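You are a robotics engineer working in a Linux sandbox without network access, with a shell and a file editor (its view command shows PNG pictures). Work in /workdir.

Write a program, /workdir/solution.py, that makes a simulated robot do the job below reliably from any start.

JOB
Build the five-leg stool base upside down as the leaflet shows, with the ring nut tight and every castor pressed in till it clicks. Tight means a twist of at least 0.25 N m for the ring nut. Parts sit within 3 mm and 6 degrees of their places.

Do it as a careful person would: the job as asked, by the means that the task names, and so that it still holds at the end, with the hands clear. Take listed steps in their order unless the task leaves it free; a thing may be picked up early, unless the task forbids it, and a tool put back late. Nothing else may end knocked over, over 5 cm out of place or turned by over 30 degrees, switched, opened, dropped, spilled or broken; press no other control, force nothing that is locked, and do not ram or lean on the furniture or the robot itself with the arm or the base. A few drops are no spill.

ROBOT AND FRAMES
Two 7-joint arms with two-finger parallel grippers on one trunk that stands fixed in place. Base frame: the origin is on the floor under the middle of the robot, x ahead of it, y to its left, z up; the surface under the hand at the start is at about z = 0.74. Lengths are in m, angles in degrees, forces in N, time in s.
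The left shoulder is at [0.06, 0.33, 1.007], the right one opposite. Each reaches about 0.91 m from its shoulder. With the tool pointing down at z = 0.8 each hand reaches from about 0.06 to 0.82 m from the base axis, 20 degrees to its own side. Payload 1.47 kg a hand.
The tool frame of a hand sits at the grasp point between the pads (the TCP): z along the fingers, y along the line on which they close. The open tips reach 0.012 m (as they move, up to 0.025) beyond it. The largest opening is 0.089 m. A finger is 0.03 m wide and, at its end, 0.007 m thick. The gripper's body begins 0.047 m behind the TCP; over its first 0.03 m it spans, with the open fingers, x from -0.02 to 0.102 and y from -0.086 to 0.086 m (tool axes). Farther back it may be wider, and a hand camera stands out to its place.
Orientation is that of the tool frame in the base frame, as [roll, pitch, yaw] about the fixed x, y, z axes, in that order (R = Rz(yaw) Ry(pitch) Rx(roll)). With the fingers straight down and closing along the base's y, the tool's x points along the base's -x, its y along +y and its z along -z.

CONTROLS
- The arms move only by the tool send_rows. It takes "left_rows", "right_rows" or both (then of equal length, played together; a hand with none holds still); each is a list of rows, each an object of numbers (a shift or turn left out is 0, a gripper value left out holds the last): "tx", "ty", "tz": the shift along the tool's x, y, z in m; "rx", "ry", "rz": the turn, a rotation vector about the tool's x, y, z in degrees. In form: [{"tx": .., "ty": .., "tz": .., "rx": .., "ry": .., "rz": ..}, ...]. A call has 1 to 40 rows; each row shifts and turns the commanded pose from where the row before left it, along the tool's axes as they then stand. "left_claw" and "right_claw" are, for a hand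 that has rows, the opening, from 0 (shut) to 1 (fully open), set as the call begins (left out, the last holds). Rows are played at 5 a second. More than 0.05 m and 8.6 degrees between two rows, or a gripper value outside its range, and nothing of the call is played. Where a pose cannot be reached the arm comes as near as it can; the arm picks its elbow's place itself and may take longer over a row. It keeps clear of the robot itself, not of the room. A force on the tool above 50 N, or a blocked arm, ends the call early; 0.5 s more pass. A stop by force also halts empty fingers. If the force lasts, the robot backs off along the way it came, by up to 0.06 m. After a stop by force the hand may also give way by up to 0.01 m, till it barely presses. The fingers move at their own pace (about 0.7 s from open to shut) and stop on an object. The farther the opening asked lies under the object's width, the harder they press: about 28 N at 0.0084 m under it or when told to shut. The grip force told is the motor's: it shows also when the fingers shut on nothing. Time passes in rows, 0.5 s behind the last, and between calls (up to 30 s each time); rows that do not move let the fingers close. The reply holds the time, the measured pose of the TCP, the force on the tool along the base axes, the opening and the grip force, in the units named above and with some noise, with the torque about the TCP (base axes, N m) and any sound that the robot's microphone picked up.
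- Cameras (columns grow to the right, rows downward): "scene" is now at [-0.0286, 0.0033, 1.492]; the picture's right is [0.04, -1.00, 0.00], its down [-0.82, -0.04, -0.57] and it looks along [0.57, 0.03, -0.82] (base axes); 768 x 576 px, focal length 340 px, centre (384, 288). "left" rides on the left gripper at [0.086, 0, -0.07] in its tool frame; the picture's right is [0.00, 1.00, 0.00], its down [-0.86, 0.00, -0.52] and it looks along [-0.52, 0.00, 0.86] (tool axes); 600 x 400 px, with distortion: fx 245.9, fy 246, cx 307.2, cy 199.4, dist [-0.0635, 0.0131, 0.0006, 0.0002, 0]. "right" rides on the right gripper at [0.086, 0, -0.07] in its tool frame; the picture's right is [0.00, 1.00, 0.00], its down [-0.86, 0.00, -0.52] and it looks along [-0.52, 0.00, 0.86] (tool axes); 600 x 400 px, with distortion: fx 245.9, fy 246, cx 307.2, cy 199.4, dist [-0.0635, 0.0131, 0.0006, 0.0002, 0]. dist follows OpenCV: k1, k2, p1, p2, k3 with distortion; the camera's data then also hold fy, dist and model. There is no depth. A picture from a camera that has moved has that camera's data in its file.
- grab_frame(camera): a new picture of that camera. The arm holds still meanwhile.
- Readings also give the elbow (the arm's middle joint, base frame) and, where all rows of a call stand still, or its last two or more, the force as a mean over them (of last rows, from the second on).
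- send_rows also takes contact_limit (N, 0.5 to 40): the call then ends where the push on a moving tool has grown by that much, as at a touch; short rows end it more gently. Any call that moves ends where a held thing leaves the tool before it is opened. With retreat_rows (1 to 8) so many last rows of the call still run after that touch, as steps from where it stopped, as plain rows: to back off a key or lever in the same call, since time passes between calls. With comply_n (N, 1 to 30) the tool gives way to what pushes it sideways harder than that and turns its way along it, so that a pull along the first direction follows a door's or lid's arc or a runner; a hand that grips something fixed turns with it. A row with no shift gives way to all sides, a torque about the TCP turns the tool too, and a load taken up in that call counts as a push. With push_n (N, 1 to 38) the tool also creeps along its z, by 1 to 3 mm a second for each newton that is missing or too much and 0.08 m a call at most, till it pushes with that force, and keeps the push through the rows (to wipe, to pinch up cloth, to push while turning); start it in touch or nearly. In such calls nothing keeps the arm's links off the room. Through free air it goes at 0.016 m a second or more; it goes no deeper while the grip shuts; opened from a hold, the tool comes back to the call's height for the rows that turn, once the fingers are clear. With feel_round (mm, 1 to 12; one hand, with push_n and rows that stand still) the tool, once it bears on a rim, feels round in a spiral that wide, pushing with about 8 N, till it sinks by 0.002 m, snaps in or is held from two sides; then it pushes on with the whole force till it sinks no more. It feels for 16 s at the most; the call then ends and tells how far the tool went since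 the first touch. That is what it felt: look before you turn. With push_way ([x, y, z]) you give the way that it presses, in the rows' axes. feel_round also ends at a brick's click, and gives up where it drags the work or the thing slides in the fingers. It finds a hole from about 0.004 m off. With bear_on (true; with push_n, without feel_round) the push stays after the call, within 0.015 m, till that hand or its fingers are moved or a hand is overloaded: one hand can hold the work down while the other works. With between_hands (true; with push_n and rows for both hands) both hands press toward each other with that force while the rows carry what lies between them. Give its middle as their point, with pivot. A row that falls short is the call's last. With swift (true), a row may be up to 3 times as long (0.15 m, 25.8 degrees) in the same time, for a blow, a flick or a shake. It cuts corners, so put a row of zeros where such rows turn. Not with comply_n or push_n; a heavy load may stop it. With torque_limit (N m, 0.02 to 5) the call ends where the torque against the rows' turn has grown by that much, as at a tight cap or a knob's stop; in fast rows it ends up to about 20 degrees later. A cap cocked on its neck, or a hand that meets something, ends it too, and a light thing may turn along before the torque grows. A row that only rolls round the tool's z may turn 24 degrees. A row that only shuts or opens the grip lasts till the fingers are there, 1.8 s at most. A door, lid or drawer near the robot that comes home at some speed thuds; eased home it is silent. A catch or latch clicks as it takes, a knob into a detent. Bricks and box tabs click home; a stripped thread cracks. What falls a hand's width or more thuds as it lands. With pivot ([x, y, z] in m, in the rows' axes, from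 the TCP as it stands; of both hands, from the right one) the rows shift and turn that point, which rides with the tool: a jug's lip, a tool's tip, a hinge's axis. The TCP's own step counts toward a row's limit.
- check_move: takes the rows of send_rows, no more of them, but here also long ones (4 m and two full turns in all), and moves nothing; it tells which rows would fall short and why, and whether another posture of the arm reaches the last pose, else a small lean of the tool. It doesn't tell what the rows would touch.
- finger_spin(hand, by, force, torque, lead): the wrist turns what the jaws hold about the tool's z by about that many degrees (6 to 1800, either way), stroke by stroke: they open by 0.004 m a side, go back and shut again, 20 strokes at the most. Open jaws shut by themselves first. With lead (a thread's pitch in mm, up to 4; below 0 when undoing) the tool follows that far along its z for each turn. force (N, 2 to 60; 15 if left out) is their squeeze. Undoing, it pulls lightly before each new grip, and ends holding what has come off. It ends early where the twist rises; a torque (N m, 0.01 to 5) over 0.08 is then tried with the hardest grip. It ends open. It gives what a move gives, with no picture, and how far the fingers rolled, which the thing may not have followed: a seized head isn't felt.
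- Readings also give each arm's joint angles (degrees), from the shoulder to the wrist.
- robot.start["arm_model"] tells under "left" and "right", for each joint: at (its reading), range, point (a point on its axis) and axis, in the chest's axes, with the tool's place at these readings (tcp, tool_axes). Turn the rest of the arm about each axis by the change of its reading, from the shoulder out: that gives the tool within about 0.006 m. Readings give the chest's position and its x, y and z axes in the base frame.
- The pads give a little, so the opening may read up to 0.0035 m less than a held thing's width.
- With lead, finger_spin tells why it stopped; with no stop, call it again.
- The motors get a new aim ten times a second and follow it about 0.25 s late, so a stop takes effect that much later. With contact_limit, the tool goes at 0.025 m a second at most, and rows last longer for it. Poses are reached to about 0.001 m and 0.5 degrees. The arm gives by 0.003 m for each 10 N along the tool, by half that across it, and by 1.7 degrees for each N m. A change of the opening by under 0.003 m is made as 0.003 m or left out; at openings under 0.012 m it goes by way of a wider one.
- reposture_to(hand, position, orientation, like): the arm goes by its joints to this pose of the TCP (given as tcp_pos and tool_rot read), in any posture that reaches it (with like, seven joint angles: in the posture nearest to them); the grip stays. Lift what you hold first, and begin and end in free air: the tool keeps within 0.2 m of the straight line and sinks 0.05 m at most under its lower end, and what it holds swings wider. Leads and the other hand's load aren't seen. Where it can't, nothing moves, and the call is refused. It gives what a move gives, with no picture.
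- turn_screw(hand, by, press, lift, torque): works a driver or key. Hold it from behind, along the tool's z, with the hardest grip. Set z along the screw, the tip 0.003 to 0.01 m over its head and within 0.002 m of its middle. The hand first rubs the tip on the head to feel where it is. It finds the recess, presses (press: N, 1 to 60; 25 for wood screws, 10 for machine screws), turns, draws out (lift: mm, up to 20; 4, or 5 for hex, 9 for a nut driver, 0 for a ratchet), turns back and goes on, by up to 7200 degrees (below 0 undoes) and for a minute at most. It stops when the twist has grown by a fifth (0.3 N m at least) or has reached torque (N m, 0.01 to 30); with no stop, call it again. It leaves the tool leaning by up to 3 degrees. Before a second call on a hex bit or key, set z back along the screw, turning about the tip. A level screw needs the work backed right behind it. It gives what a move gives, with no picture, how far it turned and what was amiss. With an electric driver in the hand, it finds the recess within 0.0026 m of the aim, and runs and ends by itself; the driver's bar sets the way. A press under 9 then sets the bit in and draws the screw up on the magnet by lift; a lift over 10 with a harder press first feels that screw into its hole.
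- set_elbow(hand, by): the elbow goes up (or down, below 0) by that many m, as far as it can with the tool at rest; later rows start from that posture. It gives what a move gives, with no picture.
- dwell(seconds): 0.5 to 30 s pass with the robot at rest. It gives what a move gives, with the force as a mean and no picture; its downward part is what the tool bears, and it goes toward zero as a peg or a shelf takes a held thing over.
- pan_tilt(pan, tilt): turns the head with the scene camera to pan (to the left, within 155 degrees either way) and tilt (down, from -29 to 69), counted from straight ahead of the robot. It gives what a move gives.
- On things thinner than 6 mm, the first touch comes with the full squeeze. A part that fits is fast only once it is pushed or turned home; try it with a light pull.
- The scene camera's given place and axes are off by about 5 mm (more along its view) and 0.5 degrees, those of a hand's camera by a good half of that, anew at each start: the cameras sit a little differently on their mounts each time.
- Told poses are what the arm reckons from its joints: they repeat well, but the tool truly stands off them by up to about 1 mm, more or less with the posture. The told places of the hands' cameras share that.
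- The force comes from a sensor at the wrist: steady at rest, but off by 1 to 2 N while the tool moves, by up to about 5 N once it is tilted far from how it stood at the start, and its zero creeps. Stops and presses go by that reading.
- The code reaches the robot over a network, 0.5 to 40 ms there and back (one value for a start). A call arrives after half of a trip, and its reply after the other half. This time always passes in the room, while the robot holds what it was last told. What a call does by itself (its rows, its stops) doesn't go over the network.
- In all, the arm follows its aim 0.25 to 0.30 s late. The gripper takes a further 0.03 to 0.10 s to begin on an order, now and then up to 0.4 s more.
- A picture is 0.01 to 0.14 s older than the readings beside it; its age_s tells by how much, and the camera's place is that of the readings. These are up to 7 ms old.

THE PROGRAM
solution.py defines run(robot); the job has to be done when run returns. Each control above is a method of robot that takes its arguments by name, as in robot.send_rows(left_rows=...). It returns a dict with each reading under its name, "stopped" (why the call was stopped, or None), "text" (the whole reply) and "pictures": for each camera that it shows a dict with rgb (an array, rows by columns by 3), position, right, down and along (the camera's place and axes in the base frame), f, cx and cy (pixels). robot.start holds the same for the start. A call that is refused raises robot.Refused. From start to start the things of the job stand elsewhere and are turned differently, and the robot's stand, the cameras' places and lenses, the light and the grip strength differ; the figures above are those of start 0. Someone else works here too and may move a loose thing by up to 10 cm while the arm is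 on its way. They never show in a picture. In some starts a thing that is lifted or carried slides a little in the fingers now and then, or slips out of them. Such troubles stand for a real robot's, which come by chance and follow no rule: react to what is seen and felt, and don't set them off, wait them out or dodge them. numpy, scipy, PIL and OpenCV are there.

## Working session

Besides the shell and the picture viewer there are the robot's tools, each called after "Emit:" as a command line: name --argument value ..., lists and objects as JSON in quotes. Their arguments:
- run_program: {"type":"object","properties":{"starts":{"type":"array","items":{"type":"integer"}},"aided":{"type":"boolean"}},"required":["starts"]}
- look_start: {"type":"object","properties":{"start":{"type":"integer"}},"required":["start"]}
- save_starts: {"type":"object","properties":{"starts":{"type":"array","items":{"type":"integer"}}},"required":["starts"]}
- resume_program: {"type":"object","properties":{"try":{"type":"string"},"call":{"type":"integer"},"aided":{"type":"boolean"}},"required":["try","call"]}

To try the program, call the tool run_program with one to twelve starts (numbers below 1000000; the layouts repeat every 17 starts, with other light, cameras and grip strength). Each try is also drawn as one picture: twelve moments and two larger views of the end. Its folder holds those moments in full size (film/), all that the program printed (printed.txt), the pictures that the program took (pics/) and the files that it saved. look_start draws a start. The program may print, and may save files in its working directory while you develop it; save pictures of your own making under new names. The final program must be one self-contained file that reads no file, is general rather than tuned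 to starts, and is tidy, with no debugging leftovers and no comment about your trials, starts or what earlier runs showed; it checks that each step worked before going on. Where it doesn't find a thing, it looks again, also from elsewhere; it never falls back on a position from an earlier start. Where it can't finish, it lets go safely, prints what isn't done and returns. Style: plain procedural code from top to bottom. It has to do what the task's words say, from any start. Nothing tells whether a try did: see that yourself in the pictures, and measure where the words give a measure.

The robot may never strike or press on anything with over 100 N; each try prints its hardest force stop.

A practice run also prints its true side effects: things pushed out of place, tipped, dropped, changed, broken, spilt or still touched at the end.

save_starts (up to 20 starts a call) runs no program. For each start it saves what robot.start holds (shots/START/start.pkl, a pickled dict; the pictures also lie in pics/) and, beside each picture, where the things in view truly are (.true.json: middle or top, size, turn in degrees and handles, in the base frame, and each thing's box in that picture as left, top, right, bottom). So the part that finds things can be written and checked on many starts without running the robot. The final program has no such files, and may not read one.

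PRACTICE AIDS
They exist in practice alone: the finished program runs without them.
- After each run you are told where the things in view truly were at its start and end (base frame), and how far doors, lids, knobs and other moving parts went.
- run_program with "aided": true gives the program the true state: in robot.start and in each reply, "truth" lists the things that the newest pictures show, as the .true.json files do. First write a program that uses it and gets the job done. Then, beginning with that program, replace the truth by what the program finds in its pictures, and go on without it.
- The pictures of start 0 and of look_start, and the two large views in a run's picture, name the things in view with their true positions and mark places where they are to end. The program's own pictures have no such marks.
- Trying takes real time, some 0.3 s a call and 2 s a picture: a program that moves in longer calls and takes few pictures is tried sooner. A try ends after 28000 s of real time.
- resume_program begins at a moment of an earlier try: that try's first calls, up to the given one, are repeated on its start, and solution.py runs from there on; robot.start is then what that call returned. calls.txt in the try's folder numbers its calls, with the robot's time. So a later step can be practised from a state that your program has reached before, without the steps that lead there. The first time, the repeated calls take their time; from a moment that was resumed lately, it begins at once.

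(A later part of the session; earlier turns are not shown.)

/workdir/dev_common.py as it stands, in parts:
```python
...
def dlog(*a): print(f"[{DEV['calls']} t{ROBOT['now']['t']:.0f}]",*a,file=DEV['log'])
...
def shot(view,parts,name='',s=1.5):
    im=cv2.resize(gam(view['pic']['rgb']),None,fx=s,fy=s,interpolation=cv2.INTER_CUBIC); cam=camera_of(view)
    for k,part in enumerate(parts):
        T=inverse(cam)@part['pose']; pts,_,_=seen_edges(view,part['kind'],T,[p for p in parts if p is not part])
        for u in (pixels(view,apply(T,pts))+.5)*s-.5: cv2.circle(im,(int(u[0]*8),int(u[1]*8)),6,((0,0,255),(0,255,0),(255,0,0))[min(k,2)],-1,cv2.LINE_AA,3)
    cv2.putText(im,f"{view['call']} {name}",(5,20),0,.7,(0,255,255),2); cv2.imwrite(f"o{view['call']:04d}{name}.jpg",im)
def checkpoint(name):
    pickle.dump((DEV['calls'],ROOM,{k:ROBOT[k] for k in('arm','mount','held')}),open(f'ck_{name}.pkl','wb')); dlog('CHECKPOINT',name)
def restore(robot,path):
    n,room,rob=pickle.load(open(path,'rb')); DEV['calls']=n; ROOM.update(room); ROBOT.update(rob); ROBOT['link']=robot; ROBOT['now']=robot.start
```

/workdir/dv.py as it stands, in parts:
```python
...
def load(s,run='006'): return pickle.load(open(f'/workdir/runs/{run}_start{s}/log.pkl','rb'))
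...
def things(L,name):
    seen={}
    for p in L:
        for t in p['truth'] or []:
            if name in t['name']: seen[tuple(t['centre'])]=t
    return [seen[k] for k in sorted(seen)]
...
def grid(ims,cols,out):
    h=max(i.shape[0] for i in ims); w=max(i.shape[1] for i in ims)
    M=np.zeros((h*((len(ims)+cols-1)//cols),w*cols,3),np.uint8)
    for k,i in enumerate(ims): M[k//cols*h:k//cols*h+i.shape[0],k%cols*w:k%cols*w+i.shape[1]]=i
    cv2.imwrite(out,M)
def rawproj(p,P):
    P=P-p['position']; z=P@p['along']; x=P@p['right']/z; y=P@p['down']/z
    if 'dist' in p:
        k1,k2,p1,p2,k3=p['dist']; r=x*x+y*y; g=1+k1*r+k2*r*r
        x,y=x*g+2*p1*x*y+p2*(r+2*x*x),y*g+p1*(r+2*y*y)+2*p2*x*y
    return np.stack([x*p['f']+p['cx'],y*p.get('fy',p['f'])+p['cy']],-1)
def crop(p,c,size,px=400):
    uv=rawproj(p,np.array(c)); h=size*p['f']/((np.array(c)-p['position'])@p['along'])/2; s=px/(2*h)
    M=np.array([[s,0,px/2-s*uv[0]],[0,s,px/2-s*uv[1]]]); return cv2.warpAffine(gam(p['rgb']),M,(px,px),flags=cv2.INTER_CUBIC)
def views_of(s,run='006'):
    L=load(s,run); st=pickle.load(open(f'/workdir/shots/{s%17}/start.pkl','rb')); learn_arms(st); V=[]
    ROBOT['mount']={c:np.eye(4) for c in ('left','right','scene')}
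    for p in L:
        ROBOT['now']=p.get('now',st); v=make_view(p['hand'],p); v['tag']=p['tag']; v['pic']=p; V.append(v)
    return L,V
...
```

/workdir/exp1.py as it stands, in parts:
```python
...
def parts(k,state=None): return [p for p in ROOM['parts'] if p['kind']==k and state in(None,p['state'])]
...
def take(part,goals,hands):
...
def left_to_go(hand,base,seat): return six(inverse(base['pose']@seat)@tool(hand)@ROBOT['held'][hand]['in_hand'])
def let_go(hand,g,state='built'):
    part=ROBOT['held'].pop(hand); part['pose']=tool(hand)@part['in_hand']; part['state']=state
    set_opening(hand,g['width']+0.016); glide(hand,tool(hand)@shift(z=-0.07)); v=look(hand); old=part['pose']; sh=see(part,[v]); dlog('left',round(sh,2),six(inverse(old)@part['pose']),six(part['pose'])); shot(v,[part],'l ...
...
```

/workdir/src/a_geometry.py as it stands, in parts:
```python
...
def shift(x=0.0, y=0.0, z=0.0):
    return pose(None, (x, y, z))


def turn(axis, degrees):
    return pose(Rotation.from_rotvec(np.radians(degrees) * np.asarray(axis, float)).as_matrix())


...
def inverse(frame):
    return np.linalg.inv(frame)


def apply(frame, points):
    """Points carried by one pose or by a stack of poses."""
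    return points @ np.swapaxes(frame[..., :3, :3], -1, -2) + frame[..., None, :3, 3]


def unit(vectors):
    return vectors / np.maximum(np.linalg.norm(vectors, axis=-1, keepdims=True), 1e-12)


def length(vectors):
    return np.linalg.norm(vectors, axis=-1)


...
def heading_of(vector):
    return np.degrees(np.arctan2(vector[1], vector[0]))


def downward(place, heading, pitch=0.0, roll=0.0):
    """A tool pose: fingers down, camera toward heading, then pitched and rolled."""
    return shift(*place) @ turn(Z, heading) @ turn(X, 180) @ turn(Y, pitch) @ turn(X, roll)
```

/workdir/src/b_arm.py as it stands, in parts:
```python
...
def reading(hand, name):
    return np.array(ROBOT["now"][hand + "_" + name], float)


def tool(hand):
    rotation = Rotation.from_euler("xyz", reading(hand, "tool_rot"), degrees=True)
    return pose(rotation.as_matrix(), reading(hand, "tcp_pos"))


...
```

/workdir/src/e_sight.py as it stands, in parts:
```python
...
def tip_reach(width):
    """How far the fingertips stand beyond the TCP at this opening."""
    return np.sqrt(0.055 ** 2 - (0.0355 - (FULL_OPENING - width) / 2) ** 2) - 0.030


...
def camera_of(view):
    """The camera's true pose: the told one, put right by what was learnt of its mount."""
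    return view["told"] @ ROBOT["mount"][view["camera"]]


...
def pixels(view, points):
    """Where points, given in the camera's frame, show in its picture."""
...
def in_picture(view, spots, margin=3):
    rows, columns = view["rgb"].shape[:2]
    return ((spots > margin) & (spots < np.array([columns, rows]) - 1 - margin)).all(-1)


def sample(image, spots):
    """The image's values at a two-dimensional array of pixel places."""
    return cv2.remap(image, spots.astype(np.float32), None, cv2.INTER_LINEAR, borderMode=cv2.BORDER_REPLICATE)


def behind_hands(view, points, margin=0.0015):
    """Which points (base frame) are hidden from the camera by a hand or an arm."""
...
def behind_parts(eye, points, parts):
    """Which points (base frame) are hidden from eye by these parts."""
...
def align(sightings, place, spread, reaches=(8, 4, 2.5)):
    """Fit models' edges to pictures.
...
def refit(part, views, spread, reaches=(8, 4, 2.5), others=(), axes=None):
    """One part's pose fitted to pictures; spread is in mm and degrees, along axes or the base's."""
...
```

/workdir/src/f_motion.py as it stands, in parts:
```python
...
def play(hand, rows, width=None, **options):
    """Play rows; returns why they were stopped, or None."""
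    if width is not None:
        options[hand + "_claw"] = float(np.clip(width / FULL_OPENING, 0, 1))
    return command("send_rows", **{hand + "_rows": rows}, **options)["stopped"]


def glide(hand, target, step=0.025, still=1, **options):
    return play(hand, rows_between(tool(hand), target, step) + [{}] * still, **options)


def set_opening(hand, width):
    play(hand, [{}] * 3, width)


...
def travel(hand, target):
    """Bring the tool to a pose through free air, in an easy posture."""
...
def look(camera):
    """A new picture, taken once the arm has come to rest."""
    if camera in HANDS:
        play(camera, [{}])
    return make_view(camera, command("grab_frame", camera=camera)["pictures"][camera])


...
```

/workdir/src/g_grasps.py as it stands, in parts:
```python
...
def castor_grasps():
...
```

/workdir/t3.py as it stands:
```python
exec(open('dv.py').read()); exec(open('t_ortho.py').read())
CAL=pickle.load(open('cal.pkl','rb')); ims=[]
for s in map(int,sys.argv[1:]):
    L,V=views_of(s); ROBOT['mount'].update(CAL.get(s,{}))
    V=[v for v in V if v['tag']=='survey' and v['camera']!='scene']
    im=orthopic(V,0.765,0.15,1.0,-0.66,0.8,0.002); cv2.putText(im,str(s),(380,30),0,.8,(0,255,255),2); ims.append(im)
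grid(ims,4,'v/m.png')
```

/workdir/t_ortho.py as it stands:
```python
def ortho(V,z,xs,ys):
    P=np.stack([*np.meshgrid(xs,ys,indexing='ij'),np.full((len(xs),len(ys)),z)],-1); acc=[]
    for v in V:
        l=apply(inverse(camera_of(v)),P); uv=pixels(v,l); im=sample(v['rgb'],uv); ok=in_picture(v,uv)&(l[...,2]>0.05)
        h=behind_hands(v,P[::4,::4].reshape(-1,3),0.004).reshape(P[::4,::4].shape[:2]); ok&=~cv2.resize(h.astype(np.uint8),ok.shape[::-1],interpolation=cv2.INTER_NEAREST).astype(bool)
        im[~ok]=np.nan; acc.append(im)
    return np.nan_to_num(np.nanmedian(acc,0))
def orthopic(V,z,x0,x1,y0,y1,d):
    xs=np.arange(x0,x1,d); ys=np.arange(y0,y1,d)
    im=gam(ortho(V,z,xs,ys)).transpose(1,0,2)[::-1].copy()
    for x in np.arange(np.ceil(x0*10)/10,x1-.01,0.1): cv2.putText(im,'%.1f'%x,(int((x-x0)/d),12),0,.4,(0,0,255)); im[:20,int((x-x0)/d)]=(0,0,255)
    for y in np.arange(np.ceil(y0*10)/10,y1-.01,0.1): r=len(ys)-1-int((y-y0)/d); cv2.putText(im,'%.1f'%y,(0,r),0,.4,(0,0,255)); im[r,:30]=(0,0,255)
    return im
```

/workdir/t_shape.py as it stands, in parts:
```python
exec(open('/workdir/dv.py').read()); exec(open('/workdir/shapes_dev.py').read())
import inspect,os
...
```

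View /workdir/v/m.png

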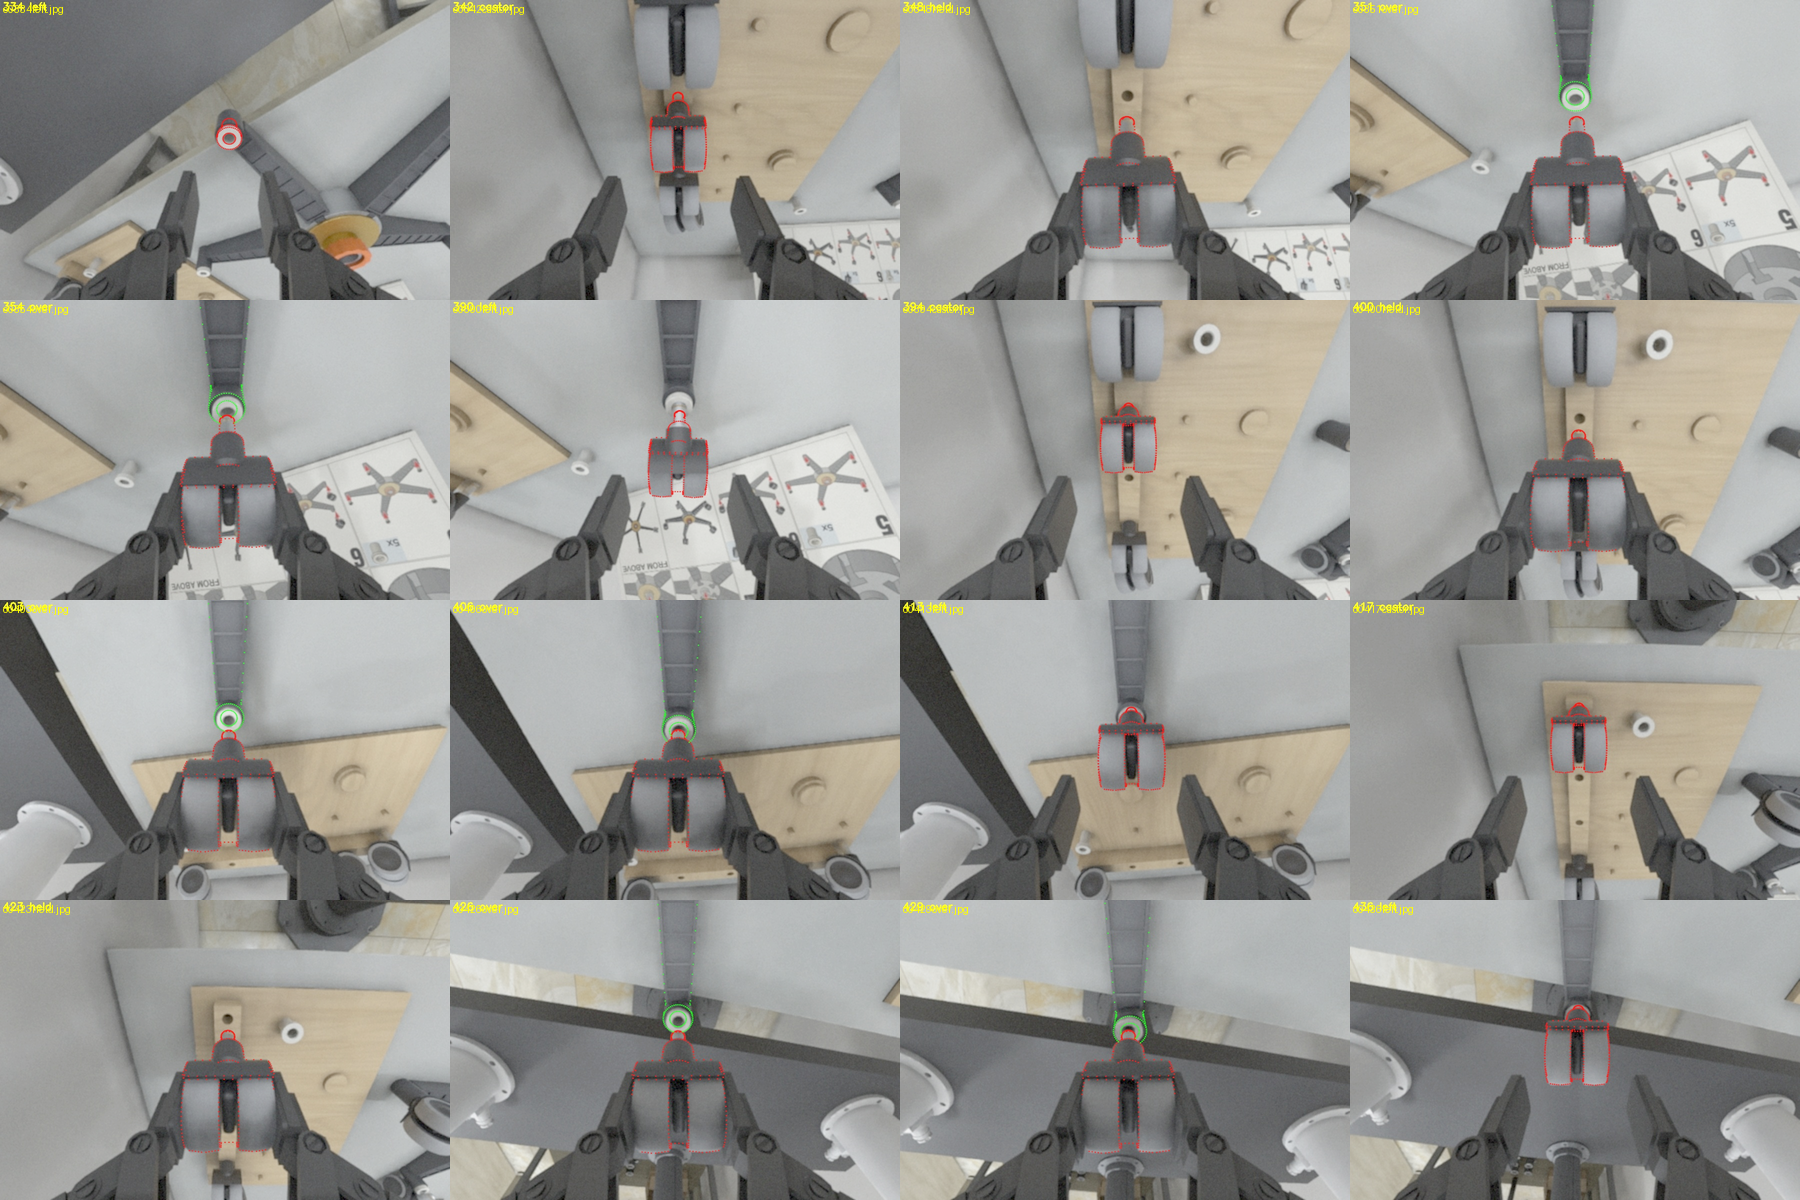

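```bash
cd /workdir; rm v/m.png; python3 -c "
import pickle; C=pickle.load(open('cal.pkl','rb')); print(C.keys()); print(type(C[0]),[type(x) for x in C[0]], C[0][0].keys())"; sed -i "s/CAL.get(s,{})/CAL[s][0]/" t3.py; python3 t3.py 0 2 3 5 7 8 12 14; ls v/m.png
```

```text
dict_keys([0, 2, 3, 5, 7, 8, 11, 12, 13, 14, 16])
<class 'tuple'> [<class 'dict'>, <class 'dict'>] dict_keys(['kind', 'pose'])
v/m.png<string>:7: RuntimeWarning: All-NaN slice encountered
```

```bash
cd /workdir; sed -i "s/CAL\[s\]\[0\]/CAL[s][1]/" t3.py; python3 t3.py 0 2 3 5 7 8 12 14 2>/dev/null; ls v/m.png
```

```text
v/m.png
```

View /workdir/v/m.png

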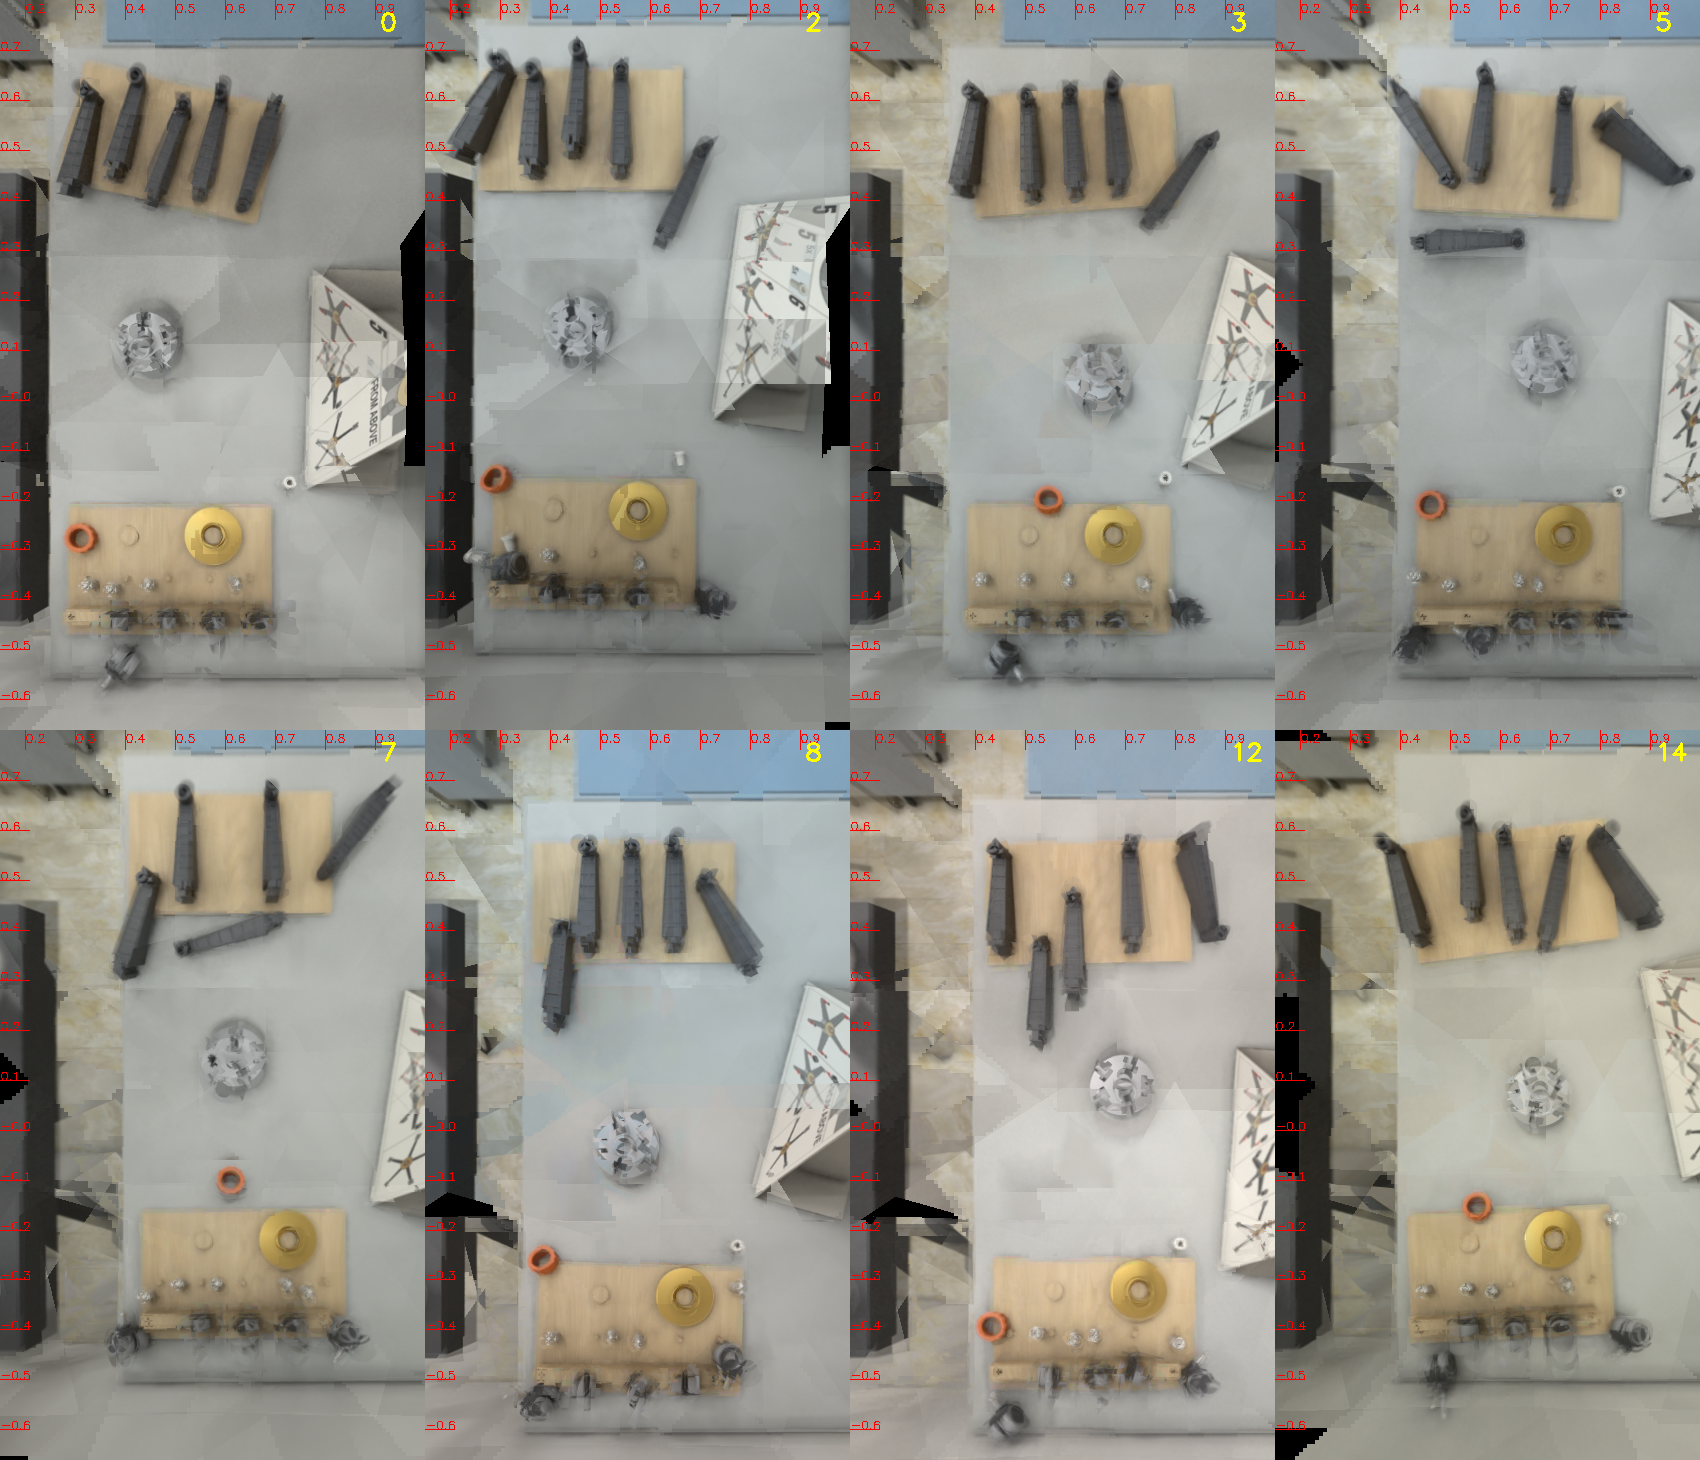

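```bash
cd /workdir; cat > exp4.py <<'EOF'
exec(open('/workdir/exp3.py').read())
def trace(hand,n,step,most=38):
    out=[]
    for j in range(n):
        T=tool(hand); d=T[:3,:3].T@[0,0,-step]
        play(hand,[dict(tx=d[0],ty=d[1],tz=d[2])]+[{}]*2); F=reading(hand,'contact_force')
        out.append((r1(tool(hand)[2,3]),r1(F,1))+((ROBOT['now']['heard'],) if ROBOT['now'].get('heard') else ()))
        if abs(F[2])>most: break
    dlog('trace',out)
def over(hand,g,leg,ins,seat,h):
    part=ROBOT['held'][hand]; a0=inverse(g['pose'])
    travel(hand,shift(z=h)@leg['pose']@seat@inverse(part['in_hand']))
    v=look(hand); part['pose']=tool(hand)@a0
    f=refit(part,[v],(1.5,1.5,1,1.5,1.5,1),(12,6,3,2.5)); part['pose']=f['pose']; part['in_hand']=inverse(tool(hand))@f['pose']
    cam=inverse(camera_of(v)); ins['pose']=leg['pose']@shift(.2024,0,.0157)
    x,sh,n=align([(v,'leg',[ins,part]),(v,'insert',[leg,part])],lambda x:[cam@shift(*x)@leg['pose'],cam@shift(*x)@ins['pose']],[.002,.002,.0003],(12,6,3,2.5))
    leg['pose']=shift(*x)@leg['pose']; ins['pose']=shift(*x)@ins['pose']; dlog('over',r1(x),sh,f['share'],six(inverse(a0)@part['in_hand'])); shot(v,[part,ins,leg],'over')
    glide(hand,shift(z=.03)@leg['pose']@seat@inverse(part['in_hand']))
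def run(robot):
    restore(robot,'/workdir/runs/013_start1/ck_inserts.pkl'); hand='right'; legs=parts('leg')
    order=[legs[4],legs[0],legs[3]]
    for n,(cas,leg) in enumerate(zip(sorted(parts('castor'),key=lambda p:-p['pose'][0,3]),order)):
        seat=shift(0.2024,0,0.0237)@turn(Z,(-90,180,0)[n]); ins=min(parts('insert'),key=lambda p:length(p['pose'][:3,3]-(leg['pose']@seat)[:3,3]))
        hand,g=take(cas,shift(z=.005)@leg['pose']@seat[None],('right',)); over(hand,g,leg,ins,seat,.06)
        glide(hand,shift(z=-0.04)@tool(hand),step=0.003,contact_limit=3); dlog('to go',left_to_go(hand,leg,seat))
        if n==0:
            trace(hand,34,0.0015); dlog('to go',left_to_go(hand,leg,seat),list(ROBOT['now'].keys()))
            glide(hand,shift(z=.012)@tool(hand),contact_limit=40); dlog(r1(tool(hand)[2,3]),reading(hand,'contact_force'))
            let_go(hand,g); cas['pose']=leg['pose']@seat
            glide(hand,cas['pose']@g['pose'],contact_limit=6); play(hand,[{}]*3,0)
            for k in range(4):
                play(hand,[{'rz':5}]*2+[{}]*2,pivot=apply(inverse(tool(hand)),cas['pose'][None,:3,3])[0].tolist(),torque_limit=.3); dlog('swivel',heading_of(tool(hand)[:3,0]),reading(hand,'wrist_torque'),reading(hand,'contact_force'))
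            let_go(hand,g)
        elif n==1:
            glide(hand,shift(z=-0.02)@tool(hand),step=0.003,contact_limit=8,comply_n=2); dlog('to go',left_to_go(hand,leg,seat))
            let_go(hand,g); dlog('rel',six(inverse(leg['pose']@seat)@cas['pose']))
            set_opening(hand,0.016); T=downward(apply(leg['pose']@seat,np.array([[.012,0,.084+.03+tip_reach(.016)]]))[0],heading_of(tool(hand)[:3,0])); glide(hand,T)
            glide(hand,shift(z=-0.05)@tool(hand),step=0.004,contact_limit=35); dlog('pressed',r1(tool(hand)[2,3]-tip_reach(.016)))
            glide(hand,shift(z=0.07)@tool(hand))
        else:
            glide(hand,shift(z=-0.045)@tool(hand),step=0.003,contact_limit=35,comply_n=3); dlog('to go',left_to_go(hand,leg,seat)); let_go(hand,g)
    checkpoint('castors')
EOF
echo "exec(open('/workdir/exp4.py').read())" > solution.py
```

```text
(no output)
```

Emit:
resume_program --try "013_start1" --call 338

```text
start 1: the program crashed; ended at 454 s after 1 calls; force stops 0; side effects: none; picture: runs/014_start1/film.png
truly, at the start (base frame, m): slotted hub middle [0.469, 0.121, 0.777], turned 106.0 degrees; locking plate middle [0.565, -0.272, 0.768], turned -90.0 degrees; base leg middle [0.305, 0.474, 0.775], turned 64.0 degrees; socket insert middle [0.307, -0.358, 0.767], turned -90.0 degrees; base leg middle [0.403, 0.516, 0.775], turned 85.0 degrees; socket insert middle [0.365, -0.361, 0.767], turned 93.0 degrees; base leg middle [0.453, 0.433, 0.775], turned 89.0 degrees; socket insert middle [0.454, -0.363, 0.767], turned 111.0 degrees; base leg middle [0.569, 0.471, 0.775], turned -81.0 degrees; socket insert middle [0.547, -0.371, 0.767], turned -68.0 degrees; base leg middle [0.654, 0.496, 0.775], turned 85.0 degrees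; socket insert middle [0.695, -0.19, 0.755], turned -134.0 degrees; ring nut middle [0.35, -0.162, 0.749], turned 53.0 degrees; grey castor middle [0.311, -0.428, 0.796], turned 0.0 degrees; grey castor middle [0.395, -0.428, 0.796], turned 0.0 degrees; grey castor middle [0.479, -0.428, 0.796], turned 0.0 degrees
truly, at the end (base frame, m): slotted hub middle [0.44, 0.08, 0.777], turned 26.0 degrees; locking plate middle [0.44, 0.079, 0.794], turned -153.0 degrees; base leg middle [0.3, 0.056, 0.763], turned -169.0 degrees; base leg middle [0.567, 0.018, 0.763], turned -25.0 degrees; socket insert middle [0.209, 0.039, 0.771], turned 167.0 degrees; base leg middle [0.539, 0.182, 0.763], turned 47.0 degrees; socket insert middle [0.409, -0.153, 0.771], turned 130.0 degrees; base leg middle [0.373, 0.206, 0.763], turned 119.0 degrees; socket insert middle [0.652, -0.021, 0.771], turned -53.0 degrees; base leg middle [0.42, -0.06, 0.763], turned -97.0 degrees; socket insert middle [0.695, -0.19, 0.755], turned -134.0 degrees; ring nut middle [0.44, 0.08, 0.811], turned 41.0 degrees; grey castor middle [0.311, -0.428, 0.796], turned 0.0 degrees; grey castor middle [0.563, -0.428, 0.796], turned 0.0 degrees; grey castor middle [0.637, -0.42, 0.791], turned -155.0 degrees; leg board middle [0.487, 0.509, 0.746], turned -95.0 degrees
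Traceback (most recent call last):
  File "<string>", line 24, in run
  File "<string>", line 23, in take
  File "/workdir/src/f_motion.py", line 106, in travel
    raise Failed(f"no free way for the {hand} arm")
<run_path>.Failed: no free way for the right arm
```

```bash
cd /workdir; cat runs/014_start1/dev.txt; sed -i "s/    order=\[legs\[4\],legs\[0\],legs\[3\]\]/    order=[legs[4],legs[0],legs[3]]; glide(hand,shift(0.08,0,0.1)@tool(hand)); park(hand)/" exp4.py
```

```text
[338 t452] plan castor right 1.18 [14.0, -0.0, 70.0, 0.0, 180.0, 0.0] cpu 0.0
```

Emit:
resume_program --try "013_start1" --call 338

```text
start 1: the program crashed; ended at 458 s after 3 calls; force stops 0; side effects: none; picture: runs/015_start1/film.png
truly, at the start (base frame, m): slotted hub middle [0.469, 0.121, 0.777], turned 106.0 degrees; locking plate middle [0.565, -0.272, 0.768], turned -90.0 degrees; base leg middle [0.305, 0.474, 0.775], turned 64.0 degrees; socket insert middle [0.307, -0.358, 0.767], turned -90.0 degrees; base leg middle [0.403, 0.516, 0.775], turned 85.0 degrees; socket insert middle [0.365, -0.361, 0.767], turned 93.0 degrees; base leg middle [0.453, 0.433, 0.775], turned 89.0 degrees; socket insert middle [0.454, -0.363, 0.767], turned 111.0 degrees; base leg middle [0.569, 0.471, 0.775], turned -81.0 degrees; socket insert middle [0.547, -0.371, 0.767], turned -68.0 degrees; base leg middle [0.654, 0.496, 0.775], turned 85.0 degrees; socket insert middle [0.695, -0.19, 0.755], turned -134.0 degrees; ring nut middle [0.35, -0.162, 0.749], turned 53.0 degrees; grey castor middle [0.311, -0.428, 0.796], turned 0.0 degrees; grey castor middle [0.395, -0.428, 0.796], turned 0.0 degrees; grey castor middle [0.479, -0.428, 0.796], turned 0.0 degrees
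truly, at the end (base frame, m): slotted hub middle [0.44, 0.08, 0.777], turned 26.0 degrees; locking plate middle [0.44, 0.079, 0.794], turned -153.0 degrees; base leg middle [0.3, 0.056, 0.763], turned -169.0 degrees; socket insert middle [0.307, -0.358, 0.767], turned -90.0 degrees; base leg middle [0.567, 0.018, 0.763], turned -25.0 degrees; socket insert middle [0.209, 0.039, 0.771], turned 167.0 degrees; base leg middle [0.539, 0.182, 0.763], turned 47.0 degrees; socket insert middle [0.409, -0.153, 0.771], turned 130.0 degrees; base leg middle [0.373, 0.206, 0.763], turned 119.0 degrees; socket insert middle [0.652, -0.021, 0.771], turned -53.0 degrees; base leg middle [0.42, -0.06, 0.763], turned -97.0 degrees; socket insert middle [0.695, -0.19, 0.755], turned -134.0 degrees; ring nut middle [0.44, 0.08, 0.811], turned 41.0 degrees; grey castor middle [0.311, -0.428, 0.796], turned 0.0 degrees; grey castor middle [0.395, -0.428, 0.796], turned 0.0 degrees; grey castor middle [0.479, -0.428, 0.796], turned 0.0 degrees
Traceback (most recent call last):
  File "<string>", line 24, in run
  File "<string>", line 23, in take
  File "/workdir/src/f_motion.py", line 106, in travel
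    raise Failed(f"no free way for the {hand} arm")
<run_path>.Failed: no free way for the right arm
```

```bash
cd /workdir; python3 - <<'EOF'
s=open('exp4.py').read()
s=s.replace("        hand,g=take(cas","        GRASPS['castor']=[g for g in castor_grasps() if n or abs(g['pose'][0,2])>.1]\n        hand,g=take(cas")
s=s.replace("key=lambda p:-p['pose'][0,3]),order","key=lambda p:-p['pose'][0,3]),order")
open('exp4.py','w').write(s)
EOF
```

```text
(no output)
```

Emit:
resume_program --try "013_start1" --call 338

```text
start 1: the program crashed; ended at 531 s after 62 calls; force stops 0; side effects: stool castor2 is still touched; picture: runs/016_start1/film.png
truly, at the start (base frame, m): slotted hub middle [0.469, 0.121, 0.777], turned 106.0 degrees; locking plate middle [0.565, -0.272, 0.768], turned -90.0 degrees; base leg middle [0.305, 0.474, 0.775], turned 64.0 degrees; socket insert middle [0.307, -0.358, 0.767], turned -90.0 degrees; base leg middle [0.403, 0.516, 0.775], turned 85.0 degrees; socket insert middle [0.365, -0.361, 0.767], turned 93.0 degrees; base leg middle [0.453, 0.433, 0.775], turned 89.0 degrees; socket insert middle [0.454, -0.363, 0.767], turned 111.0 degrees; base leg middle [0.569, 0.471, 0.775], turned -81.0 degrees; socket insert middle [0.547, -0.371, 0.767], turned -68.0 degrees; base leg middle [0.654, 0.496, 0.775], turned 85.0 degrees; socket insert middle [0.695, -0.19, 0.755], turned -134.0 degrees; ring nut middle [0.35, -0.162, 0.749], turned 53.0 degrees; grey castor middle [0.311, -0.428, 0.796], turned 0.0 degrees; grey castor middle [0.395, -0.428, 0.796], turned 0.0 degrees; grey castor middle [0.479, -0.428, 0.796], turned 0.0 degrees
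truly, at the end (base frame, m): slotted hub middle [0.441, 0.082, 0.777], turned 27.0 degrees; locking plate middle [0.442, 0.081, 0.794], turned -152.0 degrees; base leg middle [0.301, 0.057, 0.763], turned -169.0 degrees; socket insert middle [0.307, -0.358, 0.767], turned -90.0 degrees; base leg middle [0.568, 0.019, 0.763], turned -26.0 degrees; socket insert middle [0.21, 0.039, 0.771], turned 167.0 degrees; base leg middle [0.54, 0.184, 0.763], turned 46.0 degrees; socket insert middle [0.402, -0.149, 0.771], turned 130.0 degrees; base leg middle [0.373, 0.207, 0.763], turned 119.0 degrees; socket insert middle [0.652, -0.022, 0.771], turned -54.0 degrees; base leg middle [0.418, -0.058, 0.763], turned -100.0 degrees; ring nut middle [0.441, 0.082, 0.811], turned 42.0 degrees; grey castor middle [0.311, -0.428, 0.796], turned 0.0 degrees; grey castor middle [0.395, -0.428, 0.796], turned 0.0 degrees; grey castor middle [0.385, -0.146, 0.805], turned 170.0 degrees; grey castor middle [0.563, -0.428, 0.796], turned 0.0 degrees
Traceback (most recent call last):
  File "<string>", line 34, in run
  File "<string>", line 45, in let_go
KeyError: 'right'
```

```bash
cd /workdir; cut -c1-1500 runs/016_start1/dev.txt | grep -v "miss\|lifted\|goal cost"
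```

```text
[340 t457] plan castor right 1.39 [11.1, -0.0, 69.7, 0.0, 165.0, 0.0] cpu 0.0
[344 t463] seen 0.51 [-1.0, 0.1, 1.5, -0.6, 1.7, 0.3]
[346 t467]     send_rows right {'contact_limit': 6} F [0.0, 0.2, -0.6] w 67.2 z 826.0 Tz -0.02 
[347 t468] closed 48.0 27.9 [-0.1  0.2 -0.5]
[350 t471] held 0.55 [1.0, 0.4, 0.4, -0.7, -1.8, -0.1]
[353 t475] over [-0.4, 0.9, 0.1] 0.4354867582980812 0.5543281063695709 [1.4, -1.1, -2.6, 0.0, -2.3, 0.1]
[355 t479]     send_rows right {'contact_limit': 3} F [0.0, -0.2, 0.4] w 48.0 z 838.8 Tz 0.0 stopped in row 12 (right hand): the force on the tool changed by as much as was asked; the commanded pose now lies on the row's line, as far along as the tool got
[355 t479] to go [0.5, -0.4, 3.1, -0.2, 0.1, 0.3]
[362 t487]     send_rows right {} F [-7.6, -4.8, 23.0] w 48.0 z 837.3 Tz -0.01 heard: snap
[389 t518] trace [(838.7, [-0.7, -0.2, 2.7]), (838.4, [-2.0, -1.1, 7.1]), (838.3, [-3.1, -1.7, 9.7]), (838.1, [-5.4, -2.5, 14.6]), (838.0, [-4.9, -2.8, 16.2]), (837.7, [-6.0, -3.1, 18.7]), (837.3, [-7.6, -4.8, 23.0], 'snap'), (837.3, [-8.1, -6.6, 26.5]), (837.3, [-9.0, -7.2, 28.9]), (836.1, [-9.4, -7.8, 30.8]), (835.6, [-8.8, -7.8, 30.9]), (833.9, [-8.4, -7.9, 31.1]), (832.4, [-7.3, -7.5, 31.4]), (831.1, [-7.0, -7.4, 31.6]), (829.9, [-7.0, -7.4, 31.7]), (828.2, [-5.9, -7.2, 31.4]), (827.1, [-6.1, -7.5, 31.6]), (825.3, [-5.7, -7.3, 31.5]), (824.6, [-4.7, -7.2, 31.8]), (823.0, [-4.6, -6.9, 32.1]), (821.1, [-3.6, -8.8, 31.2]), (819.3, [-3.9, -7.0, 31.7]), (817.6, [-3.7, -8.6, 31.3]), (817.4, [-3.2, -7.0, 31.7]), (814.5, [-4.0, -6.8, 30.7]), (814.4, [-3.4, -6.7, 32.1]), (812.1, [-2.5, -6.6, 31.3]), (810.1, [-1.9, -6.4, 30.0]), (808.9, [-2.7, -6.5, 30.9]), (807.3, [-2.8, -6.4, 30.7]), (805.4, [-2.6, -6.7, 30.7]), (805.2, [-1.8, -6.5, 31.5]), (804.0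, [-4.0, -7.4, 34.5]), (804.0, [-3.8, -7.8, 36.5])]
[389 t518] to go [-6.6, -1.4, -31.5, -0.2, 0.8, 0.3] ['stopped', 'text', 't', 'left_tcp_pos', 'left_tool_rot', 'left_contact_force', 'left_mean force', 'left_wrist_torque', 'left_gripper_width', 'left_finger_force', 'left_joint angles', 'left_elbow', 'right_tcp_pos', 'right_tool_rot', 'right_contact_force', 'right_mean force', 'right_wrist_torque', 'right_gripper_width', 'right_finger_force', 'right_joint angles', 'right_elbow', "right joints allow a turn about the tool's z of", 'chest position', 'chest axes', 'head pan, tilt', 'pictures']
[390 t520]     send_rows right {'contact_limit': 40} F [3.6, -1.8, 8.6] w 47.6 z 804.0 Tz -0.17 
[390 t520] 804.0 [ 3.6 -1.8  8.6]
[394 t524] left 0.1 [1.0, 1.4, 0.1, 0.5, -0.0, -4.0] [411.6, -152.0, 732.5, -1.3, 0.5, 168.5]
[395 t526]     send_rows right {'contact_limit': 6} F [-0.1, -0.1, 0.1] w 63.3 z 833.6 Tz 0.0 
[397 t528]     send_rows right {'pivot': [0.028674658964331218, 0.0002981714295763327, 0.06476905838827574], 'torque_limit': 0.3} F [0.1, -1.9, 0.2] w 48.4 z 833.5 Tz -0.12 stopped in row 2 (right hand): the torque grew by the amount asked; the commanded pose is now the measured one
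[397 t528] swivel -8.5 [-0.05 -0.08 -0.12] [ 0.1 -1.9  0.2]
[398 t529]     send_rows right {'pivot': [0.02957949734723675, -0.00021216001183661792, 0.06413265965172854], 'torque_limit': 0.3} F [0.0, -1.1, 0.2] w 48.4 z 833.5 Tz -0.04 stopped in row 2 (right hand): the torque grew by the amount asked; the commanded pose is now the measured one
[398 t529] swivel -9.8 [ 0.05 -0.01 -0.04] [ 0.  -1.1  0.2]
[399 t530]     send_rows right {'pivot': [0.032201011835574084, 0.0004993982963488325, 0.06339338526510918], 'torque_limit': 0.3} F [-0.1, -0.8, 0.5] w 48.4 z 833.5 Tz 0.01 stopped in row 2 (right hand): the torque grew by the amount asked; the commanded pose is now the measured one
[399 t530] swivel -9.700000000000003 [0.29 0.01 0.01] [-0.1 -0.8  0.5]
[400 t531]     send_rows right {'pivot': [0.03286628766322994, 0.0011544546574500103, 0.06318188591399021], 'torque_limit': 0.3} F [-0.6, -1.2, 0.1] w 48.4 z 833.2 Tz 0.02 stopped in row 2 (right hand): the torque grew by the amount asked; the commanded pose is now the measured one
[400 t531] swivel -10.899999999999999 [-0.03  0.    0.02] [-0.6 -1.2  0.1]
```

```bash
cd /workdir
cat > t4.py <<'EOF'
exec(open('dv.py').read())
CAL=pickle.load(open('cal.pkl','rb'))
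def seedparts(L):
    out=[]
    for t in things(L,''):
        c=t['centre']; k=t['name'].split()[-1]; z=t['foot_top_z'][0]
        if k not in MODELS or k=='board' or abs(t.get('tilt',0) or 0)>4 or t['foot_top_z'][1]-z>t['size'][2]+0.004: continue
        T={'leg':shift(*c[:2],z)@turn(Z,t['yaw'])@shift(-.1075),'hub':shift(*c[:2],z)@turn(Z,t['yaw']+18),'castor':shift(*c)@turn(Z,t['yaw'])@turn(Y,3)@shift(-.0172,0,-.0413)}.get(k,shift(*c[:2],z))
        out.append(dict(kind=k,pose=T,state='loose'))
        if k=='plate': out.append(dict(kind='tray',pose=shift(c[0]-.09,c[1]-.069,.74),state='fixed'))
    return out
if __name__=='__main__':
  S={}
  for s in CAL:
    L,V=views_of(s); ROBOT['mount'].update(CAL[s][1]); P=seedparts(L); hub=[p for p in P if p['kind']=='hub'][0]; tray=[p for p in P if p['kind']=='tray'][0]
    for v in V:
        if v['camera']=='scene' or v['tag']!='survey': continue
        cam=camera_of(v); g=np.stack(np.meshgrid(np.arange(-.18,.3,.01)+tray['pose'][0,3],np.arange(tray['pose'][1,3]-.2,.65,.01),[.74]),-1).reshape(-1,3)
        l=apply(inverse(cam),g); uv=pixels(v,l); ok=in_picture(v,uv)&~behind_hands(v,g,.004)&(l[:,2]>.05); c=sample(v['rgb'],uv[ok][None])[0]
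        grey=c[(c[:,2]>.8*c[:,0])&(c[:,0]>.6*np.median(c[:,0]))]; ref=np.median(grey,0)
        S.setdefault('ref',[]).append(ref[None]); S.setdefault('table',[]).append(grey/ref)
        for p in P:
            m=MODELS[p['kind']]; pts=apply(p['pose'],m['skin'][:400]); n=m['normals'][:400]@p['pose'][:3,:3].T
            l=apply(inverse(cam),pts); uv=pixels(v,l); ok=in_picture(v,uv)&(l[:,2]>.05)&(np.sum(n*unit(cam[:3,3]-pts),1)>.5)&(length(l)<.5)
            if ok.sum()<5: continue
            ok[ok]=~behind_hands(v,pts[ok],.004)&~behind_parts(cam[:3,3],pts[ok]+.001*n[ok],P)
            for paint in set(m['paints'][:400]):
                o=ok&(m['paints'][:400]==paint)
                if o.any(): S.setdefault(p['kind']+' '+paint,[]).append(sample(v['rgb'],uv[o][None])[0]/ref)
  for k,c in S.items():
    c=np.vstack(c); q=lambda a:np.round(np.percentile(a,[3,15,50,85,97]),2).tolist(); e=.03
    print(k.ljust(14),len(c),'R',q(c[:,0]),'G/R',q((c[:,1]+e)/(c[:,0]+e)),'B/R',q((c[:,2]+e)/(c[:,0]+e)))
EOF
python3 t4.py
```

```text
ref            132 R [109.82, 122.26, 144.2, 162.59, 186.33] G/R [0.97, 0.98, 1.02, 1.04, 1.08] B/R [0.86, 0.94, 0.97, 1.04, 1.1]
table          146655 R [0.65, 0.82, 1.0, 1.08, 1.21] G/R [0.98, 0.99, 1.0, 1.01, 1.01] B/R [0.96, 0.99, 1.0, 1.01, 1.04]
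leg black      13561 R [0.11, 0.21, 0.35, 0.46, 0.55] G/R [0.85, 0.94, 1.0, 1.02, 1.03] B/R [0.67, 0.9, 1.05, 1.08, 1.11]
hub metal      2380 R [0.22, 0.51, 0.88, 1.21, 1.41] G/R [0.99, 1.0, 1.0, 1.01, 1.03] B/R [1.0, 1.02, 1.04, 1.05, 1.08]
nut orange     3606 R [0.34, 0.48, 1.02, 1.38, 1.58] G/R [0.38, 0.43, 0.48, 0.56, 0.71] B/R [0.16, 0.23, 0.31, 0.43, 0.63]
insert white   5700 R [0.43, 0.72, 1.08, 1.35, 1.52] G/R [0.88, 0.93, 0.97, 0.98, 0.99] B/R [0.75, 0.85, 0.94, 0.97, 0.98]
castor tyre    4115 R [0.29, 0.48, 0.66, 0.82, 0.93] G/R [0.95, 0.98, 1.0, 1.01, 1.02] B/R [0.91, 0.99, 1.03, 1.05, 1.07]
castor black   2832 R [0.05, 0.14, 0.23, 0.41, 0.63] G/R [0.85, 0.91, 0.96, 1.01, 1.05] B/R [0.67, 0.82, 0.93, 1.05, 1.11]
plate brass    10202 R [0.65, 0.76, 1.04, 1.63, 1.9] G/R [0.74, 0.76, 0.78, 0.9, 0.99] B/R [0.3, 0.34, 0.37, 0.51, 0.74]
tray wood      7476 R [0.3, 0.6, 0.97, 1.2, 1.33] G/R [0.8, 0.83, 0.84, 0.87, 0.99] B/R [0.54, 0.61, 0.64, 0.7, 1.01]
```

```bash
cd /workdir; cat > t5.py <<'EOF'
exec(open('dv.py').read())
from scipy.spatial import ConvexHull
m=MODELS['castor']; c=(np.argwhere(m['field']<0).mean(0)/1000+m['corner']); print(c)
P=m['skin'][:,[0,2]]; 
a=np.arange(-180,180,1.); h=np.array([(apply(turn(Y,t),c[None])[0,2]-apply(turn(Y,t),m['skin'])[:,2].min())*1000 for t in a])
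print([(t,round(x,1)) for t,x in zip(a[::8],h[::8])])
print([a[i] for i in range(360) if h[i]<=h[np.arange(i-6,i+7)%360].min()])
EOF
python3 t5.py; grep castor v/truth.txt | awk '{print $10}' | sort -n | uniq -c | tr '\n' ';'; python3 - <<'EOF'
import cv2,numpy as np,pickle
exec(open('/workdir/dv.py').read())
ims=[]
for s in (0,2,3,5,7,8,12,13,14):
    L=load(s)
    for t in things(L,'castor'):
        if t['foot_top_z'][1]<0.836:
            ps=[p for p in L if p['hand']=='right' and (lambda u:(40<u[0]<560 and 40<u[1]<230))(rawproj(p,np.array(t['centre']))) and (np.array(t['centre'])-p['position'])@p['along']>0.1]
            ps.sort(key=lambda p:length(np.array(t['centre'])-p['position']))
            if ps:
                im=crop(ps[0],t['centre'],.14,200); cv2.putText(im,f"{s} {t.get('tilt')} {t['centre'][2]}",(3,14),0,.5,(0,0,255)); ims.append(im)
grid(ims,8,'/workdir/v/m.png')
EOF
```

```text
[0.01696677 0.         0.05521717]
[(np.float64(-180.0), np.float64(28.8)), (np.float64(-172.0), np.float64(28.6)), (np.float64(-164.0), np.float64(28.0)), (np.float64(-156.0), np.float64(27.5)), (np.float64(-148.0), np.float64(27.1)), (np.float64(-140.0), np.float64(26.9)), (np.float64(-132.0), np.float64(26.3)), (np.float64(-124.0), np.float64(26.2)), (np.float64(-116.0), np.float64(27.0)), (np.float64(-108.0), np.float64(27.2)), (np.float64(-100.0), np.float64(26.9)), (np.float64(-92.0), np.float64(27.4)), (np.float64(-84.0), np.float64(30.7)), (np.float64(-76.0), np.float64(34.1)), (np.float64(-68.0), np.float64(40.1)), (np.float64(-60.0), np.float64(45.4)), (np.float64(-52.0), np.float64(49.8)), (np.float64(-44.0), np.float64(53.3)), (np.float64(-36.0), np.float64(55.7)), (np.float64(-28.0), np.float64(57.4)), (np.float64(-20.0), np.float64(58.2)), (np.float64(-12.0), np.float64(57.9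)), (np.float64(-4.0), np.float64(56.4)), (np.float64(4.0), np.float64(54.1)), (np.float64(12.0), np.float64(51.2)), (np.float64(20.0), np.float64(47.3)), (np.float64(28.0), np.float64(42.5)), (np.float64(36.0), np.float64(36.8)), (np.float64(44.0), np.float64(30.5)), (np.float64(52.0), np.float64(27.5)), (np.float64(60.0), np.float64(27.1)), (np.float64(68.0), np.float64(26.1)), (np.float64(76.0), np.float64(26.4)), (np.float64(84.0), np.float64(26.9)), (np.float64(92.0), np.float64(27.3)), (np.float64(100.0), np.float64(27.9)), (np.float64(108.0), np.float64(28.3)), (np.float64(116.0), np.float64(28.8)), (np.float64(124.0), np.float64(29.1)), (np.float64(132.0), np.float64(29.3)), (np.float64(140.0), np.float64(29.6)), (np.float64(148.0), np.float64(29.5)), (np.float64(156.0), np.float64(29.6)), (np.float64(164.0), np.float64(29.2)), (np.float64(172.0), np.float64(29.1))]
[np.float64(-127.0), np.float64(-96.0), np.float64(69.0), np.float64(149.0), np.float64(166.0)]
     34 3;      1 9;      6 10;      3 90;      1 96;      1 110;      1 112;      1 122;      2 129;      1 153;
```

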